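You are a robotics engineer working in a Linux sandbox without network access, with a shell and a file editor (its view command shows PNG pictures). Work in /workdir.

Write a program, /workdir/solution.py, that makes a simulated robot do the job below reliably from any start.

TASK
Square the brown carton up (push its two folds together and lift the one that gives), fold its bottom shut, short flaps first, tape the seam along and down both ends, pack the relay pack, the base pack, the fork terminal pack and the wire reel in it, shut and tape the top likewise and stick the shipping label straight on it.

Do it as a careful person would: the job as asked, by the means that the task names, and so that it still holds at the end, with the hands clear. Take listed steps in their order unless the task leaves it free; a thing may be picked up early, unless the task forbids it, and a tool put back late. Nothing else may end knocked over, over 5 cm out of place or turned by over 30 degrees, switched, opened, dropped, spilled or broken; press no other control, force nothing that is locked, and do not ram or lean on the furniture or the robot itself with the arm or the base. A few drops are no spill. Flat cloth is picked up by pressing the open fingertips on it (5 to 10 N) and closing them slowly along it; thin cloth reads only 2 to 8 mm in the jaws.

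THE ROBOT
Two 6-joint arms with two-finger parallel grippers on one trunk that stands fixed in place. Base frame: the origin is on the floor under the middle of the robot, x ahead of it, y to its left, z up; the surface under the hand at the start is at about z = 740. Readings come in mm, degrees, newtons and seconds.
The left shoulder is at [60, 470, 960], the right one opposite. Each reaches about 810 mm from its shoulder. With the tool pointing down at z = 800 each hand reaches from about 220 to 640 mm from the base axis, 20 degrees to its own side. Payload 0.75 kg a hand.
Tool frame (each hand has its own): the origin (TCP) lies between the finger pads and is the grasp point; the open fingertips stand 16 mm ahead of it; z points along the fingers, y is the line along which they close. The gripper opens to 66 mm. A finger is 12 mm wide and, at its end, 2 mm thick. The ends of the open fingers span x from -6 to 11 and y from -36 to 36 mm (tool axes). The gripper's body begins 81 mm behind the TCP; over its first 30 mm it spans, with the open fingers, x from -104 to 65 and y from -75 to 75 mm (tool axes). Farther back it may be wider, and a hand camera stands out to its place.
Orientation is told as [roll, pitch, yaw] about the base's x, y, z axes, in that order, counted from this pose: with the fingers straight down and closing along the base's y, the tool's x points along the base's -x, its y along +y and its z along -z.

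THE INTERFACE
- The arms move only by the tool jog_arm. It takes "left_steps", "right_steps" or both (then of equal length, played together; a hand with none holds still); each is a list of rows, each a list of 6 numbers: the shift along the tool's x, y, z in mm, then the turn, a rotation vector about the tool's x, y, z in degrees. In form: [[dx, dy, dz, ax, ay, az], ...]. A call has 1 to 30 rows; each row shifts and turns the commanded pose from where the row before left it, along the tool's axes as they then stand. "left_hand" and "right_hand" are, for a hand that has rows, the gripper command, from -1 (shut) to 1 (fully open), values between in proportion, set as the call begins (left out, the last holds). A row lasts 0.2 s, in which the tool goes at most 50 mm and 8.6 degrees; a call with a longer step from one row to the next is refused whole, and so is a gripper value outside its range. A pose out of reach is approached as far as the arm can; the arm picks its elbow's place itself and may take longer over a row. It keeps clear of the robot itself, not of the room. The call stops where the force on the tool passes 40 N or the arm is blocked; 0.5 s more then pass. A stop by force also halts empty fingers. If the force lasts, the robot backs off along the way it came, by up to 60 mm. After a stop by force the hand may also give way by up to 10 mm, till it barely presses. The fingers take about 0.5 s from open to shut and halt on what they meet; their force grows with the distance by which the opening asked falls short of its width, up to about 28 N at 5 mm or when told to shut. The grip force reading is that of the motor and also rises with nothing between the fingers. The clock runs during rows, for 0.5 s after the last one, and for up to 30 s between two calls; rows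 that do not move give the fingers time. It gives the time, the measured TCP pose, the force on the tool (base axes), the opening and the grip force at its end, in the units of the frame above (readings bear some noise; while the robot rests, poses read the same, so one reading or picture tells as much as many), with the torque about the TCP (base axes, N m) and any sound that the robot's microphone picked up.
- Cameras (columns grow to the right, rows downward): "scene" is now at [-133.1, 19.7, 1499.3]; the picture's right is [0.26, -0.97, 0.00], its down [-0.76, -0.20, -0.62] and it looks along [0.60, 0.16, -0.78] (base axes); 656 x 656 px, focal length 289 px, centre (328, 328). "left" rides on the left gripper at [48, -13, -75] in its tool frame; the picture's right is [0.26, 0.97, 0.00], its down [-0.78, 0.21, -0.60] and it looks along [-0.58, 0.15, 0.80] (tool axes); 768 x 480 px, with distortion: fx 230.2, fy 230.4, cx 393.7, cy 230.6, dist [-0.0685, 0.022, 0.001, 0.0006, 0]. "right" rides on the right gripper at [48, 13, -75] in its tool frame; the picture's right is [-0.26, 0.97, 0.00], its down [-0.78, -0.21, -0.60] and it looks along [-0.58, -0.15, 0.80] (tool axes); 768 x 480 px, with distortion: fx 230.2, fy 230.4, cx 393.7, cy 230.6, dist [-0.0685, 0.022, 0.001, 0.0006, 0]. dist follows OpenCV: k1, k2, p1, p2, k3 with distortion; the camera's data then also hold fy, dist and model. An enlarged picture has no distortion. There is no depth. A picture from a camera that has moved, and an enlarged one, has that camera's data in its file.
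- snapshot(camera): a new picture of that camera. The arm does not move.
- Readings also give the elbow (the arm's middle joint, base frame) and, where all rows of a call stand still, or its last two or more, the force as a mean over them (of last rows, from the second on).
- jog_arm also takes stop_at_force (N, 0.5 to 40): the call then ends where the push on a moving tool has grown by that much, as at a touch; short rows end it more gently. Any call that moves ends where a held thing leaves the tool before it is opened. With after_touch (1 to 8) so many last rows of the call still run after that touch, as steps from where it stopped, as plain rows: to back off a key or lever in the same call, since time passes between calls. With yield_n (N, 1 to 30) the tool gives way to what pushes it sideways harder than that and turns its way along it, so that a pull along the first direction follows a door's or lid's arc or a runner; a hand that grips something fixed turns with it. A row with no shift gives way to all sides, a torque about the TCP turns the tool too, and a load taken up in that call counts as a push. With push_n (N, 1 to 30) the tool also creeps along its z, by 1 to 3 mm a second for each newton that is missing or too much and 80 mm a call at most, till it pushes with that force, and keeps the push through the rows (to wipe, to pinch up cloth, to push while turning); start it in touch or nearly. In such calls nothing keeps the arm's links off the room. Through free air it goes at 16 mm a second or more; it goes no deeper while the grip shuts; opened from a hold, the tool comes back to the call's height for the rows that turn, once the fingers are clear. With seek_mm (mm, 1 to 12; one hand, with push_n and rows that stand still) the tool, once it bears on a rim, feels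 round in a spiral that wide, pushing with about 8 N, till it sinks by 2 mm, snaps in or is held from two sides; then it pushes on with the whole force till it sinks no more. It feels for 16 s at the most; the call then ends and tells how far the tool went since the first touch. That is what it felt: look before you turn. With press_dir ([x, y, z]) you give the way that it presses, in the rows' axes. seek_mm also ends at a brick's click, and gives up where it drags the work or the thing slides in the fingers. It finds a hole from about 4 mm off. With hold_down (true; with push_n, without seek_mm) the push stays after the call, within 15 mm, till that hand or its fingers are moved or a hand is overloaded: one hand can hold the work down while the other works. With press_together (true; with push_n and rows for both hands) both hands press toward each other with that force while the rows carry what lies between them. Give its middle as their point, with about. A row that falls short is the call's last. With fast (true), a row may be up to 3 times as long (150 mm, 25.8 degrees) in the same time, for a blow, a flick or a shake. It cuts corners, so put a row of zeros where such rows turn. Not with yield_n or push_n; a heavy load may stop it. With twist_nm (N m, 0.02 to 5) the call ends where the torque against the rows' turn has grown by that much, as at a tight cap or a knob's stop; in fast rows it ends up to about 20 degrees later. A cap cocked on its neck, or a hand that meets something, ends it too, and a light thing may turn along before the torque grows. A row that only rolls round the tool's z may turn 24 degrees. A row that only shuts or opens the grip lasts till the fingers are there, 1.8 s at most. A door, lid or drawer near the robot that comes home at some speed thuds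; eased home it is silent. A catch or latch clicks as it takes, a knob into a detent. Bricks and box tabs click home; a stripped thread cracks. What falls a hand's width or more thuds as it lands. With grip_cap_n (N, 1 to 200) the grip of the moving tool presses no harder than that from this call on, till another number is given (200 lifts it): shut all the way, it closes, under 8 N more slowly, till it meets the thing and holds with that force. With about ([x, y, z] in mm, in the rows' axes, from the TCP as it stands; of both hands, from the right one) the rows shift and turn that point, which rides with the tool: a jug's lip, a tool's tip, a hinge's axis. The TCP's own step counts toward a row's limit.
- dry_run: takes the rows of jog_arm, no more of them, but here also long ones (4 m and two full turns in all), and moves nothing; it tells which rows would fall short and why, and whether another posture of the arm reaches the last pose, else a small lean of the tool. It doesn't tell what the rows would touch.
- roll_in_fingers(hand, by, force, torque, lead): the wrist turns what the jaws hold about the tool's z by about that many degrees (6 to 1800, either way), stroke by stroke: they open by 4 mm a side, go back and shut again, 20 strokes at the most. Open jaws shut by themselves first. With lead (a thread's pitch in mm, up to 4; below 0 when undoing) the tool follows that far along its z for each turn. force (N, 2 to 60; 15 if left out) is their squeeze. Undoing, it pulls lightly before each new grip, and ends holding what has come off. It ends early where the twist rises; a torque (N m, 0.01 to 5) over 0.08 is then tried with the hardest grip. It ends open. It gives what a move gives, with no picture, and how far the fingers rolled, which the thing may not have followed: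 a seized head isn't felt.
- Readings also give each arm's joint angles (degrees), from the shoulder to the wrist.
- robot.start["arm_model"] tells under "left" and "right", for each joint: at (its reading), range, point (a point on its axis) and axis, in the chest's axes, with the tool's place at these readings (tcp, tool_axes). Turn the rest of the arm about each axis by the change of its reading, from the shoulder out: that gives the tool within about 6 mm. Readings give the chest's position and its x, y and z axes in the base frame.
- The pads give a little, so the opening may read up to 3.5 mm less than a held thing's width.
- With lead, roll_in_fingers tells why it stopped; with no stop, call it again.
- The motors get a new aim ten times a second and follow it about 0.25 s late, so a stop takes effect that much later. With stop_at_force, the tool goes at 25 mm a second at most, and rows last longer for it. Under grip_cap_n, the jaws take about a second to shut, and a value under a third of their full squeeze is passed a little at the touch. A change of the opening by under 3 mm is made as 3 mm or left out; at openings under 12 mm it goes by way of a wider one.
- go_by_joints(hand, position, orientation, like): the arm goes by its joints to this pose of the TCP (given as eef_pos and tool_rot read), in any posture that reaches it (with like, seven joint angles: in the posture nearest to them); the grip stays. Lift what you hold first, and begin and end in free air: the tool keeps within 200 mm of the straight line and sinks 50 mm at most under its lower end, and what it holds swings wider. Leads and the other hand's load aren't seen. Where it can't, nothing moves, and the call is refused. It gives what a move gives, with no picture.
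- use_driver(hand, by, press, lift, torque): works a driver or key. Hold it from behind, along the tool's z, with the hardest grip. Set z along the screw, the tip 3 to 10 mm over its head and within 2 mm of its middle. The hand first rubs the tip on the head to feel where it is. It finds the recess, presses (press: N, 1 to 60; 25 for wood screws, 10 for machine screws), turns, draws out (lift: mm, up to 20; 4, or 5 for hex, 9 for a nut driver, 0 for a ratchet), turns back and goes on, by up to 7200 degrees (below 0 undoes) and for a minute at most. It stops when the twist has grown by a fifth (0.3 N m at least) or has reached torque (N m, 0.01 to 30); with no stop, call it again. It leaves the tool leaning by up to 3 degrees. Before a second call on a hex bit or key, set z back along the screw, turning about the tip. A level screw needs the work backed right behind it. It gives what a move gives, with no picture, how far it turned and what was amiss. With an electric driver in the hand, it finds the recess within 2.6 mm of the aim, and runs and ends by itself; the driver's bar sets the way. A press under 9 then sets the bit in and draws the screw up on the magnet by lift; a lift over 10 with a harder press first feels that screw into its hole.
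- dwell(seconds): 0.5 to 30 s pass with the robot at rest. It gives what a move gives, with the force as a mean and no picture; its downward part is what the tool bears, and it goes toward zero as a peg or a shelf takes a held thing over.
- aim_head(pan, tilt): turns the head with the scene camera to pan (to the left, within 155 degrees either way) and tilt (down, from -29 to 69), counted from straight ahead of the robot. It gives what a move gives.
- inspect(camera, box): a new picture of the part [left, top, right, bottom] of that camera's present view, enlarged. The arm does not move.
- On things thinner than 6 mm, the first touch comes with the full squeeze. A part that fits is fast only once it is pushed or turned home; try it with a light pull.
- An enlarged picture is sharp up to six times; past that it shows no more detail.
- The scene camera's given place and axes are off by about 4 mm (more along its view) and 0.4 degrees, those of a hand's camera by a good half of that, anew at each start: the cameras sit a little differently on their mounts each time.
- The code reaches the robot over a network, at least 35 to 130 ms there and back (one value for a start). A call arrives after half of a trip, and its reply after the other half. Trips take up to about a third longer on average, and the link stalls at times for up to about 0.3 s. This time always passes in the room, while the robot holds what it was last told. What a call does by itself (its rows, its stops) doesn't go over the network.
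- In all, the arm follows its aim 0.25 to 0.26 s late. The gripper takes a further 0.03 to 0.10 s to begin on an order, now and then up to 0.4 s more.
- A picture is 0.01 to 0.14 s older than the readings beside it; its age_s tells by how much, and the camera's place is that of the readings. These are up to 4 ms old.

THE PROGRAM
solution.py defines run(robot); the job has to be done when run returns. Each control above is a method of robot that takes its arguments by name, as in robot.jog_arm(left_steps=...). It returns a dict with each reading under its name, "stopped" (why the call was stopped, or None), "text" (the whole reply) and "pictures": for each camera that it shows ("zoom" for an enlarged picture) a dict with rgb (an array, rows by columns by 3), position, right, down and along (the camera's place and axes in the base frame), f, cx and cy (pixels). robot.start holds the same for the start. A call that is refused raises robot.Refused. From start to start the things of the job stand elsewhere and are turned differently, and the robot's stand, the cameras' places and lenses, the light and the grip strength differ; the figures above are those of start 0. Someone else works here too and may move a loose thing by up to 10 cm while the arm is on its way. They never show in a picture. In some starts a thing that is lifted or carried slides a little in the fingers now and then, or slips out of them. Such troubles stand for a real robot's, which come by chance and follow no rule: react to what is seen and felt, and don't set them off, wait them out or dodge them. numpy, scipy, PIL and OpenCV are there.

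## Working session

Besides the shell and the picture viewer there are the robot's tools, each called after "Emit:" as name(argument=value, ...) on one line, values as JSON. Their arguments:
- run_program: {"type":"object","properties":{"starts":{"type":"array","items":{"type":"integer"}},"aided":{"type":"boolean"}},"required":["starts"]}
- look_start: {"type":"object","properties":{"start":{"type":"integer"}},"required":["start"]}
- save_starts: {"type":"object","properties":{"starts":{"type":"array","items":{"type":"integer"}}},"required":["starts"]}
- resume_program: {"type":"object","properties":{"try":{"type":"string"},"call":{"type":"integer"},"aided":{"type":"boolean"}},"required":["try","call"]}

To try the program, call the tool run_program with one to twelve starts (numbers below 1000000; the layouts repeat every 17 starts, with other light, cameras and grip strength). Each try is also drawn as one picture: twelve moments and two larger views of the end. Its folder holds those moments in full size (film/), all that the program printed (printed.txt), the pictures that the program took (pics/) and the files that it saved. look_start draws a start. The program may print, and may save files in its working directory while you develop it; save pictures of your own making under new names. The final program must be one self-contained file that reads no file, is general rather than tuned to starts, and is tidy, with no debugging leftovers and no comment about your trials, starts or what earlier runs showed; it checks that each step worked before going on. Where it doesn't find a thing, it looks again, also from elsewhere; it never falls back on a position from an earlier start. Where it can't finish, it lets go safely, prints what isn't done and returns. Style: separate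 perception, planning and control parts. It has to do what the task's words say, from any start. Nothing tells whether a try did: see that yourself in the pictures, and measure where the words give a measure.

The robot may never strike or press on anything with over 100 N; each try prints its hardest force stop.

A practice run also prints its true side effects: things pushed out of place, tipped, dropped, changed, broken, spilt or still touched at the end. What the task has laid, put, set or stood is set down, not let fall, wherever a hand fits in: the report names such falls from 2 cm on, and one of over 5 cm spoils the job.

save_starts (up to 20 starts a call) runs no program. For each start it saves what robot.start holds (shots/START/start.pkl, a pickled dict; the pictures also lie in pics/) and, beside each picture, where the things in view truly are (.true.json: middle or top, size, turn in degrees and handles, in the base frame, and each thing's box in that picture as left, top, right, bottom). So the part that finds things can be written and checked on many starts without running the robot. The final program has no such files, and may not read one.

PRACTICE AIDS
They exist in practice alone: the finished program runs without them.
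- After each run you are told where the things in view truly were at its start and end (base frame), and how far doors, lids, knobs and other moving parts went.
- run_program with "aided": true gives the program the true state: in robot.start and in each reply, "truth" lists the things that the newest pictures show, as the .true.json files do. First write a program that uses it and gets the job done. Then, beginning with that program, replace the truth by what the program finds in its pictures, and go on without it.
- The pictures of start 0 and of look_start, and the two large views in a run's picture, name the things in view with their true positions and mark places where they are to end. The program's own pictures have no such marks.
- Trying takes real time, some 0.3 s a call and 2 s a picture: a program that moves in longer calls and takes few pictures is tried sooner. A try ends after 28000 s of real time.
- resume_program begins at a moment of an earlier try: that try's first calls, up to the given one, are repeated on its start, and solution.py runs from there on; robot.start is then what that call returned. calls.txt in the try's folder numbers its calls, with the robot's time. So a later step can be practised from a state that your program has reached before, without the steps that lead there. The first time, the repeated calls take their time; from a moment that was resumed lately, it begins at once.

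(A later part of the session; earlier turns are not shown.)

View /workdir/v/a.png

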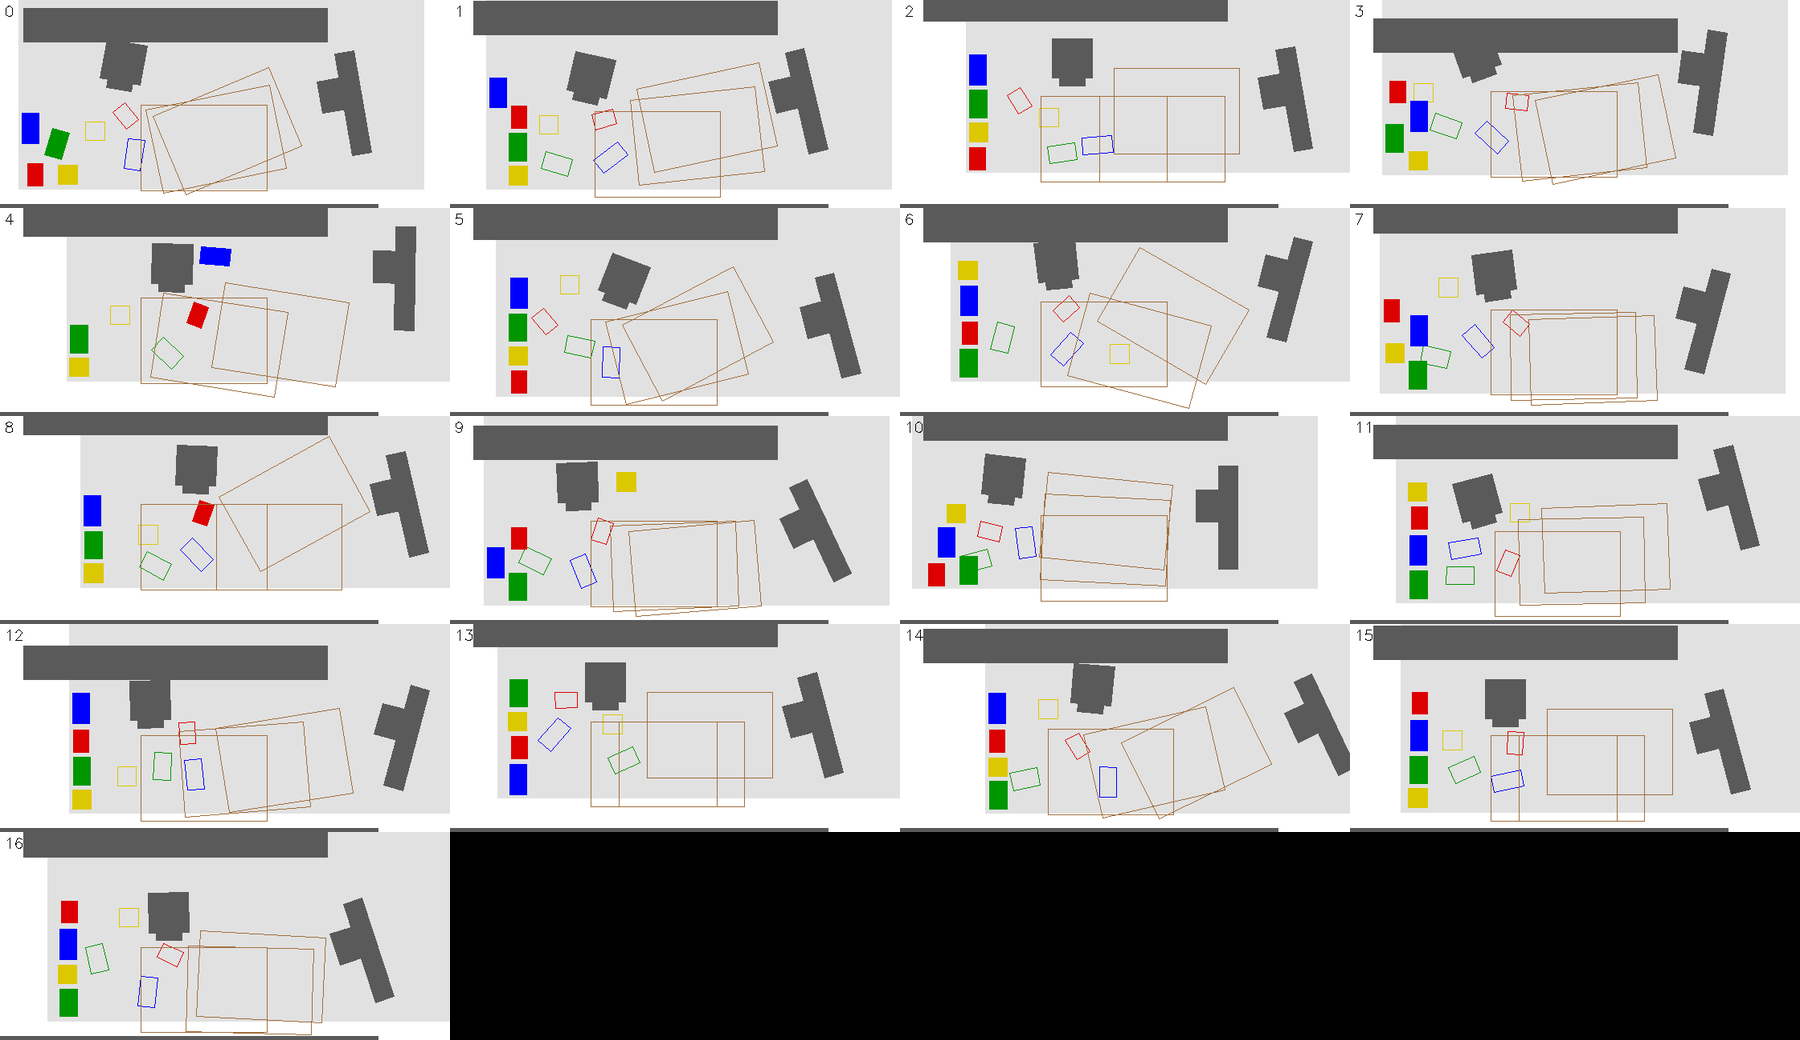

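```bash
cd /workdir; wc -l src/*.py; cat src/10_geometry.py src/20_models.py
```

```text
  206 src/10_geometry.py
   79 src/20_models.py
  207 src/30_perception.py
  114 src/35_finding.py
  123 src/40_planning.py
  135 src/42_room.py
   45 src/44_carton.py
  221 src/50_control.py
   41 src/55_eyes.py
  173 src/60_job.py
   12 src/90_run.py
 1356 total
"""Squares up a flat carton, shuts and tapes its bottom, packs it, shuts and tapes its top and labels it.

Lengths are in mm, angles in degrees, forces in N. Poses are 4 x 4 matrices in the base frame;
the pose of a hand is that of the point between its fingertips, with the tool's axes.
"""
import contextlib
import functools
import itertools
import math
from collections import namedtuple

import cv2
import numpy as np
from scipy.spatial.transform import Rotation

# ----------------------------------------------------------------------------------------------
# Geometry
# ----------------------------------------------------------------------------------------------

X, Y, Z = np.eye(3)


def sin(angle):
    return math.sin(math.radians(angle))


def cos(angle):
    return math.cos(math.radians(angle))


def bearing(y, x):
    return math.degrees(math.atan2(y, x))


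def wrap(angle, period=360):
    return (angle + period / 2) % period - period / 2


def length(vector):
    return float(np.linalg.norm(vector))


def unit(vector):
    return np.asarray(vector, float) / length(vector)


def shift(x=0, y=0, z=0):
    return np.array([[1, 0, 0, x], [0, 1, 0, y], [0, 0, 1, z], [0, 0, 0, 1]], float)


def rx(angle):
    c, s = cos(angle), sin(angle)
    return np.array([[1, 0, 0, 0], [0, c, -s, 0], [0, s, c, 0], [0, 0, 0, 1]])


def ry(angle):
    c, s = cos(angle), sin(angle)
    return np.array([[c, 0, s, 0], [0, 1, 0, 0], [-s, 0, c, 0], [0, 0, 0, 1]])


def rz(angle):
    c, s = cos(angle), sin(angle)
    return np.array([[c, -s, 0, 0], [s, c, 0, 0], [0, 0, 1, 0], [0, 0, 0, 1]])


def make_pose(position, axes):
    pose = shift(*position)
    pose[:3, :3] = axes
    return pose


def from_step(step):
    """The pose that a shift and a rotation vector stand for."""
    return make_pose(step[:3], cv2.Rodrigues(np.radians(np.asarray(step[3:], float)))[0])


def step_between(start, end):
    """The shift and rotation vector, in the axes of one pose, that lead to another."""
    change = inverse(start) @ end
    return np.r_[change[:3, 3], Rotation.from_matrix(change[:3, :3]).as_rotvec(degrees=True)]


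def inverse(pose):
    return make_pose(-pose[:3, :3].T @ pose[:3, 3], pose[:3, :3].T)


def blend(start, end, share):
    return start @ from_step(step_between(start, end) * share)


def place(pose, points):
    return np.asarray(points, float) @ pose[:3, :3].T + pose[:3, 3]


def yaw_of(pose):
    return bearing(pose[1, 0], pose[0, 0])


def pointing(position, along, camera_side):
    """A hand pose whose fingers point along one direction, with its camera toward another."""
    z = unit(along)
    x = unit(np.asarray(camera_side, float) - z * np.dot(camera_side, z))
    return make_pose(position, np.column_stack([x, np.cross(z, x), z]))


def block(xs, ys, zs):
    return np.array(list(itertools.product(xs, ys, zs)), float)


def drum(x, y, radius, zs, sides=24):
    turns = np.arange(sides) * 360 / sides
    return np.array([(x + radius * cos(a), y + radius * sin(a), z) for z in zs for a in turns])


def shape_of(*bodies):
    """Stacks convex bodies, each given by its corners, into one array."""
    most = max(len(body) for body in bodies)
    return np.array([np.resize(body, (most, 3)) for body in bodies])


# ----------------------------------------------------------------------------------------------
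# Arm kinematics
# ----------------------------------------------------------------------------------------------

SIDE = {"left": 1, "right": -1}
SHOULDER = {hand: np.array([60.0, 470 * side, 960]) for hand, side in SIDE.items()}
JOINT_SIGN = {"left": np.array([-1, 1, 1, -1, 1, -1]), "right": np.ones(6)}
JOINT_LOW = np.array([-175, -104, 2, -175, -105, -175])
JOINT_HIGH = np.array([175, 70, 178, 175, 126, 175])
ELBOW_OFFSET, UPPER_ARM, FOREARM, HAND_LENGTH = 59.55, 300, 300, 215.8
TIPS_FROM_TCP = shift(z=16)
REACH = 588


def other_hand(hand):
    return "right" if hand == "left" else "left"


def joint_frames(hand, joints):
    q = joints * JOINT_SIGN[hand]
    links = [shift(*SHOULDER[hand]) @ rz(q[0]), ry(q[1]), shift(ELBOW_OFFSET, 0, UPPER_ARM) @ ry(q[2]),
             shift(z=FOREARM) @ rz(q[3]), ry(q[4]), shift(z=HAND_LENGTH) @ rz(q[5])]
    return list(itertools.accumulate(links, np.matmul))


def hand_pose(hand, joints):
    return joint_frames(hand, joints)[-1]


def lever_arms(hand, joints, point):
    """For each joint, the motion of a point of the hand in m per radian."""
    frames = joint_frames(hand, joints)
    point = place(frames[-1], point)
    axes = [frame[:3, axis] for frame, axis in zip(frames, (2, 1, 1, 2, 1, 2))]
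    return np.cross(axes, [point - frame[:3, 3] for frame in frames]) * JOINT_SIGN[hand][:, None] / 1000


def wrist_from_shoulder(hand, pose):
    return pose[:3, 3] - HAND_LENGTH * pose[:3, 2] - SHOULDER[hand]


def spare_reach(hand, pose):
    return REACH - length(wrist_from_shoulder(hand, pose))


def within_reach(hand, pose):
    """The pose, leaned about its fingertips toward the shoulder as far as is needed to reach it."""
    if spare_reach(hand, pose) >= 0:
        return pose
    tips = pose[:3, 3] - SHOULDER[hand]
    allowed = (tips @ tips + HAND_LENGTH ** 2 - REACH ** 2) / (2 * HAND_LENGTH * length(tips))
    if allowed > 1:
        raise Setback(f"a place is beyond the reach of the {hand} hand")
    local = pose[:3, :3].T @ unit(tips)
    lean = math.degrees(math.acos(local[2]) - math.acos(allowed))
    return pose @ from_step(np.r_[0, 0, 0, unit(np.cross(Z, local)) * lean])


def postures(hand, pose):
    """The two sets of joint angles that reach a pose, with the wrist bent either way."""
    pose = within_reach(hand, pose)
    wrist = wrist_from_shoulder(hand, pose)
    upper, kink = math.hypot(ELBOW_OFFSET, UPPER_ARM), bearing(ELBOW_OFFSET, UPPER_ARM)
    bend = math.degrees(math.acos((wrist @ wrist - upper ** 2 - FOREARM ** 2) / (2 * upper * FOREARM)))
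    waist = bearing(wrist[1], wrist[0])
    shoulder = (bearing(length(wrist[:2]), wrist[2]) - kink
                - bearing(FOREARM * sin(bend), upper + FOREARM * cos(bend)))
    rest = (rz(waist) @ ry(shoulder + bend + kink)).T @ pose
    pitch = math.degrees(math.acos(min(1, max(-1, rest[2, 2]))))
    return [JOINT_SIGN[hand] * (waist, shoulder, bend + kink, bearing(s * rest[1, 2], s * rest[0, 2]),
                                s * pitch, bearing(s * rest[2, 1], -s * rest[2, 0])) for s in (1, -1)]


def nearest_posture(hand, pose, joints):
    changes = [wrap(posture - joints) for posture in postures(hand, pose)]
    return joints + min(changes, key=length)


def joint_margin(joints):
    return min(np.min(joints - JOINT_LOW), np.min(JOINT_HIGH - joints))


class Setback(Exception):
    """A step did not go as planned."""


# ----------------------------------------------------------------------------------------------
# What the things look like
# ----------------------------------------------------------------------------------------------

TABLE = 740
HALF_LENGTH, HALF_WIDTH, HALF_HEIGHT, FLAP, CARD = 110, 75, 50.7, 75, 3
SHORT_HINGE_DROP = 3.5
CREASE_SECONDS = 18
OPEN, SHUT = (0, 0, 0, 0), (90, 90, 90, 90)


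def on_table(x, y, yaw, height=0):
    return shift(x, y, TABLE + height) @ rz(yaw)


def spot_of(pose):
    return np.array([*pose[:2, 3], yaw_of(pose)])


def carton_shape(corner=90, upper=OPEN, lower=OPEN):
    """Walls and flaps about the carton's middle. Flap angles, inward, are for the +x, +y, -x and -y sides."""
    across = HALF_WIDTH * np.array([cos(corner), sin(corner), 0])
    bodies = []
    for index in range(4):
        is_long = index % 2
        half = HALF_LENGTH if is_long else HALF_WIDTH
        wall = rz(180 * (index // 2)) @ (shift(*across) @ rz(90) if is_long
                                         else shift(HALF_LENGTH) @ rz(corner - 90)) @ shift(CARD / 2)
        faces = (-CARD / 2, CARD / 2)
        hinge = HALF_HEIGHT - (0 if is_long else SHORT_HINGE_DROP)
        flap = block(faces, (2.3 - half, half - 2.3), (0, FLAP + 0.5))
        bodies.append(place(wall, block(faces, (-half - 1, half + 1), (-hinge, hinge))))
        bodies.append(place(wall @ shift(z=hinge) @ ry(-upper[index]), flap))
        bodies.append(place(wall @ rx(180) @ shift(z=hinge) @ ry(-lower[index]), flap))
    return np.array(bodies)


def sleeve_middle(rise):
    """The middle of a lying carton, from the middle of its lowest wall; its z points to the bottom flaps."""
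    return make_pose((0, -HALF_WIDTH * cos(rise), CARD + HALF_WIDTH * sin(rise)), np.column_stack([-Y, Z, -X]))


def sleeve_shape(rise):
    """The carton lying on a long wall, with its short walls risen from the flat by an angle."""
    return place(sleeve_middle(rise), carton_shape(rise))


MAY_HIDE_CARD = ("dark", "blue", "green", "red")
FLAT_RISE = 2
FLAT_CARTON = sleeve_shape(FLAT_RISE)

Item = namedtuple("Item", "colour size is_round")
ITEMS = {"relay pack": Item("blue", (90, 50, 38), False),
         "base pack": Item("green", (82, 52, 34), False),
         "fork terminal pack": Item("red", (66, 46, 30), False),
         "wire reel": Item("yellow", (56, 56, 36), True)}


def box_shape(long, wide, high):
    return shape_of(block((-long / 2, long / 2), (-wide / 2, wide / 2), (0, high)))


REEL_DISC = shape_of(drum(0, 0, 19.2, (36,)))
LABEL_LENGTH, LABEL_WIDTH, FEEDER_HEIGHT = 114, 76, 75
LABEL = box_shape(LABEL_LENGTH, LABEL_WIDTH, 0.2)
FED_LABEL = LABEL + FEEDER_HEIGHT * Z
FEEDER = box_shape(118, 120, FEEDER_HEIGHT) + 26 * X

GUN_HEIGHT = 29
GUN_HANDLE = np.vstack([block((-154.5, -26), (-23, -8), (-13, 13)), block((-151, -29), (-26.5, -4.5), (-13, 13)),
                        block((-151, -29), (-23, -8), (-17, 17))])
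GUN = shape_of(GUN_HANDLE, drum(34, 10.5, 52.2, (-25, 25), 32))
ROLLER, ROLLER_RADIUS = np.array([141.5, -50.5, 0]), 12

HAND_BODY = np.vstack([block((-6, 11), (-36, 36), (0,)), block((-25, 25), (-75, 75), (-97, -127)),
                       block((-104,), (-22, 22), (-106, -151)), block((65,), (-20, 20), (-97,)),
                       block((-35, 35), (-35, 35), (-250,))])
```

```bash
cd /workdir; cat src/40_planning.py src/42_room.py src/44_carton.py
```

```text
# ----------------------------------------------------------------------------------------------
# Planning: motion
# ----------------------------------------------------------------------------------------------

Press = namedtuple("Press", "pose force")


def pose_of(waypoint):
    return waypoint.pose if isinstance(waypoint, Press) else waypoint


def force_of(waypoint):
    return np.asarray(waypoint.force, float) if isinstance(waypoint, Press) else np.zeros(3)


def lowest_point(pose):
    return place(pose, HAND_BODY)[:, 2].min()


def raised(pose, height):
    return shift(z=max(0, height - lowest_point(pose))) @ pose


def rows_needed(start, end, speed, turn):
    step = step_between(start, end)
    return max(1, math.ceil(length(step[:3]) / speed), math.ceil(length(step[3:]) / turn))


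def padded(paths):
    most = max(map(len, paths.values()))
    return {hand: list(path) + [path[-1]] * (most - len(path)) for hand, path in paths.items()}


def smoothed(tracks):
    """Splits rows in which a joint goes far, eases into the end and drops the starting point."""
    result = {hand: [] for hand in tracks}
    count = max(map(len, tracks.values()))
    for row in range(1, count):
        widest = max(np.abs(track[row][0] - track[row - 1][0]).max() for track in tracks.values())
        shares = np.linspace(0, 1, math.ceil(widest / 12 + 1e-6) + 1)
        if row == count - 1:
            shares = np.insert(shares, -1, 1 - 0.3 * shares[1])
        for hand, track in tracks.items():
            result[hand] += [tuple(before + (after - before) * share
                                   for before, after in zip(track[row - 1], track[row])) for share in shares[1:]]
    return result


def straight_tracks(starts, paths, speed):
    """Joint angles and forces, row by row, that take hands straight from waypoint to waypoint."""
    tracks = {hand: [start] for hand, start in starts.items()}
    for waypoints in zip(*padded(paths).values()):
        legs = {hand: (hand_pose(hand, tracks[hand][-1][0]), within_reach(hand, pose_of(waypoint)))
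                for hand, waypoint in zip(paths, waypoints)}
        forces = {hand: (tracks[hand][-1][1], force_of(waypoint)) for hand, waypoint in zip(paths, waypoints)}
        rows = max(*(rows_needed(*leg, speed, min(7, 2 + speed / 3)) for leg in legs.values()),
                   *(math.ceil(length(after - before) / 3) for before, after in forces.values()))
        for hand, share in itertools.product(paths, np.arange(1, rows + 1) / rows):
            joints = nearest_posture(hand, blend(*legs[hand], share), tracks[hand][-1][0])
            if joint_margin(joints) < min(5, joint_margin(starts[hand][0])):
                raise Setback(f"a joint of the {hand} arm would reach its end")
            tracks[hand].append((joints, forces[hand][0] * (1 - share) + forces[hand][1] * share))
    return smoothed(tracks)


def split_long_rows(paths):
    """Divides rows that are longer than the robot allows, for all hands alike."""
    result = {hand: path[:1] for hand, path in paths.items()}
    for row in range(1, max(map(len, paths.values()))):
        parts = max(rows_needed(path[row - 1], path[row], 49, 8.5) for path in paths.values())
        for hand, path in paths.items():
            result[hand] += [blend(path[row - 1], path[row], (part + 1) / parts) for part in range(parts)]
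    return result


def path_margin(hand, joints, path):
    """How near the joints come to their ends on a path that is begun in a posture."""
    margin = joint_margin(joints)
    for start, end in itertools.pairwise(map(pose_of, path)):
        rows = rows_needed(start, end, 30, 10)
        for row in range(rows):
            joints = nearest_posture(hand, blend(start, end, (row + 1) / rows), joints)
            margin = min(margin, joint_margin(joints))
    return margin


def best_posture(hand, path):
    return max(postures(hand, pose_of(path[0])), key=lambda joints: min(15, path_margin(hand, joints, path)))


def route_by_parking(start, end):
    """A route that turns the wrist only in the parked place."""
    route = [start, np.r_[PARKED[:3], start[3:]], np.r_[PARKED[:3], end[3:]], end]
    return [joints for before, joints in itertools.pairwise(route) if length(joints - before) > 0.1]


def route_between(hand, start, end, above):
    """A route in the joints that keeps the hand up."""
    heights = [lowest_point(hand_pose(hand, joints)) for joints in np.linspace(start, end, 16)]
    if min(heights) > min(above, heights[0], heights[-1]) - 10 and start[4] * end[4] > 0 and abs(end - start)[3] < 130:
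        return [end]
    return route_by_parking(start, end)


def viewing_postures(hand, mount, target, count):
    """Postures, as unlike each other as may be, in which a hand's camera sees a point past the fingers."""
    sight = mount[:3, :3] @ (0, -sin(20), cos(20))
    eye = inverse(pointing(mount[:3, 3], sight, X))
    options = []
    for x, y, z, roll in itertools.product((220, 330, 440), (20, 170, 320), (1000, 1130), range(0, 360, 30)):
        position = np.array([x, y * SIDE[hand], z])
        pose = pointing(position, target - position, -X) @ rz(roll) @ eye
        body = place(pose, HAND_BODY)
        if 10 < spare_reach(hand, pose) < 300 and body[:, 2].min() > 900 and body[:, 0].max() < 540:
            options += [joints for joints in postures(hand, pose)
                        if joint_margin(joints) > 15 and abs(joints[4]) > 20 and 290 < length(target - position) < 620]
    chosen = [min(options, key=lambda joints: length(joints - PARKED))]
    weights = np.array([3, 2, 2, 1, 1, 1])
    while len(chosen) < count:
        chosen.append(max(options, key=lambda joints: min(length((joints - other) * weights) for other in chosen)))
    return sorted(chosen, key=lambda joints: (joints[4] < 0, joints[3]))


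# ----------------------------------------------------------------------------------------------
# Planning: room on the table
# ----------------------------------------------------------------------------------------------

def fixtures(bench, label, gun):
    """Boxes around what has to stay where it is."""
    gun = gun @ shift(z=-GUN_HEIGHT)
    return [Thing(label @ shift(26), (118, 120, FEEDER_HEIGHT)), Thing(label, (LABEL_LENGTH, LABEL_WIDTH, FEEDER_HEIGHT)),
            Thing(gun @ shift(34, 10), (96, 104, 58)), Thing(gun @ shift(0, -33), (308, 58, 54)),
            Thing(on_table(bench.far + 50, 0, 0), (100, 900, 320)), Thing(on_table(22, 0, 0, 45), (300, 1200, 48))]


def gaps(points, things):
    """The distance from each point to the nearest thing, below 0 inside one."""
    nearest = np.full(np.shape(points)[:-1], 1000.0)
    for pose, size in things:
        beyond = np.abs(place(inverse(pose), points) - size[2] / 2 * Z) - np.divide(size, 2)
        nearest = np.minimum(nearest, np.linalg.norm(np.maximum(beyond, 0), axis=-1) + np.minimum(beyond.max(-1), 0))
    return nearest


def lattice(*spans, spacing=22):
    return block(*(np.linspace(low, high, math.ceil(abs(high - low) / spacing) + 1) for low, high in spans))


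def box_cloud(size):
    return lattice((-size[0] / 2, size[0] / 2), (-size[1] / 2, size[1] / 2), (0, size[2]))


@functools.cache
def hand_cloud(opening):
    fingers = [block((-6 - 0.18 * back, 11 + 0.14 * back), (-1, 1), (-back,)) * (1, opening / 2 + 3 + 0.4 * back, 1)
               for back in range(0, 97, 16)]
    return np.vstack([*fingers, lattice((-25, 25), (-75, 75), (-97, -97), spacing=50), HAND_BODY[4:],
                      block((-78, -52, 45), (-22, 22), (-103,))])


def poses_along(path, spacing=25):
    path = list(map(pose_of, path))
    return path[:1] + [blend(start, end, share) for start, end in itertools.pairwise(path)
                       for share in np.linspace(0, 1, rows_needed(start, end, spacing, 15) + 1)[1:]]


def clearance(poses, cloud, things):
    return gaps(np.array([place(pose, cloud) for pose in poses]), things).min()


def item_hold(thing, spin, lean, tilt=0):
    """A hand's pose on an item, in the item's frame: leaned about the line of closing, and tilted across it."""
    height = max(thing.size[2] - 9, 24 + 33 * sin(abs(tilt)) / 2)
    return shift(z=height) @ rz(spin) @ rx(tilt) @ ry(180 + lean) @ TIPS_FROM_TCP


def way_in(pose):
    return [shift(z=15) @ pose @ shift(z=-45), pose @ shift(z=-30), pose]


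def item_grasps(hand, thing, obstacles, leans=(0, -15, 15, -30, 30, -45, 45), tilts=(0, -10, 10, -20, 20)):
    """The ways for a hand to take an item, as (cost, spin, lean, tilt), the best first."""
    spins = range(0, 360, 30 if thing.size[0] == thing.size[1] else 180)
    options = []
    for spin, lean, tilt in itertools.product(spins, leans, tilts):
        pose = thing.pose @ item_hold(thing, spin, lean, tilt)
        if spare_reach(hand, shift(z=10) @ pose) > 0 and max(map(joint_margin, postures(hand, pose))) > 12:
            room = min(clearance(way_in(pose), hand_cloud(66), obstacles), lowest_point(pose) - TABLE + 6)
            options.append((abs(lean) / 15 + abs(tilt) / 5 + max(0, 7 - room), spin, lean, tilt))
    return sorted(option for option in options if option[0] < 14)


def aside_merit(x, inner_edge):
    return np.minimum(inner_edge, 290) - 0.04 * x - 2 * np.maximum(0, x - 590)


def places_aside(thing, bench, obstacles):
    """Free places for an item, with room for the fingers, as (merit, pose), the farthest out of the way first."""
    cloud = np.vstack([box_cloud(thing.size), block((-12, 12), (-44, 44), (25,))])
    grid = block(np.arange(bench.near + 30, 600, 6), np.arange(bench.left - 34, -60, -3), (0,))
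    options = []
    for yaw in (0, 90):
        half = np.abs(place(rz(yaw), np.divide(thing.size, 2)))
        spots = grid[(grid[:, 0] - half[0] > bench.near + 8) & (grid[:, 1] + half[1] < bench.left - 8)]
        spots = spots[gaps(spots[:, None] + place(on_table(0, 0, yaw), cloud), obstacles).min(1) > 12]
        options += [(aside_merit(x, y - half[1]) - yaw / 9 - y / 100, x, y, yaw) for x, y, _ in spots]
    return [(merit, on_table(*spot)) for merit, *spot in sorted(options, reverse=True)]


def carrying_way(thing, goal, obstacles):
    """The lowest way for an item to another place that clears what stands between."""
    for height in (18, 58, 95):
        way = [shift(z=height) @ thing.pose, shift(z=height) @ goal]
        if clearance(poses_along(way), box_cloud(np.add(thing.size, (0, 30, 0))), obstacles) > 12:
            break
    return way + [shift(z=8) @ goal, goal]


def plan_setting_aside(thing, bench, others, fixed):
    """The hand, grasp and way that get an item further out of the carton's way, or None if it is well placed."""
    obstacles = others + fixed
    finger_room = [Thing(other.pose, (20, 76, 30)) for other in others]
    places = places_aside(thing, bench, obstacles + finger_room)
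    needed = aside_merit(thing.pose[0, 3], place(thing.pose, box_cloud(thing.size))[:, 1].min()) + 16
    for hand in SIDE:
        plans = []
        for cost, spin, lean, tilt in item_grasps(hand, thing, obstacles)[:6]:
            grasp, hold = thing.pose @ item_hold(thing, spin, lean, tilt), item_hold(thing, spin % 360 // 180 * 180, lean)
            held = Thing(thing.pose @ rz(spin % 180), thing.size)
            goals = ((merit, goal @ rz(turn)) for merit, goal in places if merit > needed for turn in (0, 180))
            goals = (option for option in goals if spare_reach(hand, option[1] @ hold) > 5)
            for merit, goal in itertools.islice(goals, 4):
                path = [pose @ hold for pose in carrying_way(held, goal, obstacles)]
                if path_margin(hand, best_posture(hand, [grasp, *path]), [grasp, *path]) > 10:
                    plans.append((merit - 5 * cost - length(step_between(grasp, path[-1])[3:]) / 60, grasp, path))
        if plans:
            return hand, *max(plans, key=lambda plan: plan[0])[1:]
    return None


def squaring_place(bench, obstacles):
    """Where the flat carton, the hands at its folds and its overbent walls have the most room."""
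    cloud = np.vstack([lattice((-128, 128), (-262, 112), (8, 8)), lattice((-40, 40), (-310, 150), (8, 8)),
                       *(lattice((-125, 125), (y, y), ((y - 110) * 0.55,) * 2) for y in range(130, 250, 20))])
    spots = itertools.product(np.arange(max(310, bench.near + 70), 400, 10), range(-70, 31, 10))
    return on_table(*max(spots, key=lambda spot: min(25, clearance([on_table(*spot, 0)], cloud, obstacles))
                         - length(np.subtract(spot, (bench.near + 125, -10))) / 10), 0)


def dragging_way(start, goal, obstacles):
    """The flat carton's way to its place, by the detour that keeps it clearest of other things."""
    cloud = lattice((-127, 127), (-261, 111), (8, 8))
    first, last = (np.r_[pose[:2, 3], yaw_of(pose)] for pose in (start, goal))
    ways = [[start, on_table(*(first + (last - first) * shares)), goal]
            for shares in itertools.product((0.5, 1, 0), (0.5, 0.2, 0.8), (0.5, 1, 0))]
    return max(ways, key=lambda way: sum(min(0, clearance([pose], cloud, obstacles) - 15) for pose in poses_along(way)))


# ----------------------------------------------------------------------------------------------
# Planning: handling the carton
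# ----------------------------------------------------------------------------------------------

def steps(first, last, most):
    return np.linspace(first, last, max(1, math.ceil(abs(last - first) / most)) + 1)


def from_side(hand, position, slope, camera_side=-Z):
    """A hand that points from its own side toward the other, and down by a slope."""
    return pointing(position, (0, -SIDE[hand] * cos(slope), -sin(slope)), camera_side)


def dragging_path(way):
    touch = from_side("right", (0, -75, 8), 75)
    return [way[0] @ shift(z=25) @ touch, *(Press(pose @ touch, -9 * Z) for pose in way), way[-1] @ shift(z=25) @ touch]


def fold_point(rise, radius):
    """A point on the way of the fold that gives, in the lying carton's frame."""
    return np.array([0, -HALF_LENGTH - radius * cos(rise), CARD + radius * sin(rise)])


def closing_in_paths(sleeve):
    """Both hands come down beside the flat carton's folds and slide up to them."""
    stances = {"left": (HALF_LENGTH + 7, 55), "right": (-HALF_LENGTH - 2 * HALF_WIDTH - 6, 60)}
    return {hand: [sleeve @ from_side(hand, (0, y + SIDE[hand] * out, z), slope) for out, z in ((18, 45), (18, 8), (0, 4))]
            for hand, (y, slope) in stances.items()}


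def lifting_paths(sleeve):
    """The hands push the folds together, and the right one lifts its fold."""
    push = sleeve[:3, 1]
    block_pose = closing_in_paths(sleeve)["left"][-1]
    forces = {rise: np.interp(rise, (0, 20, 70), (9, 8, 1)) for rise in (0, 0.1, *range(5, 66, 10))}
    return {"left": [Press(block_pose, -push * force - Z) for force in forces.values()],
            "right": [Press(sleeve @ from_side("right", fold_point(rise, 153), 60),
                            (push * cos(rise / 2) - Z * sin(rise / 2)) * force) for rise, force in forces.items()]}


def astride_fold(sleeve, rise, radius=143):
    """The right hand with its fingers on either side of the lifted fold."""
    return sleeve @ from_side("right", fold_point(rise, radius), 15 + 0.4 * rise, -X)
```

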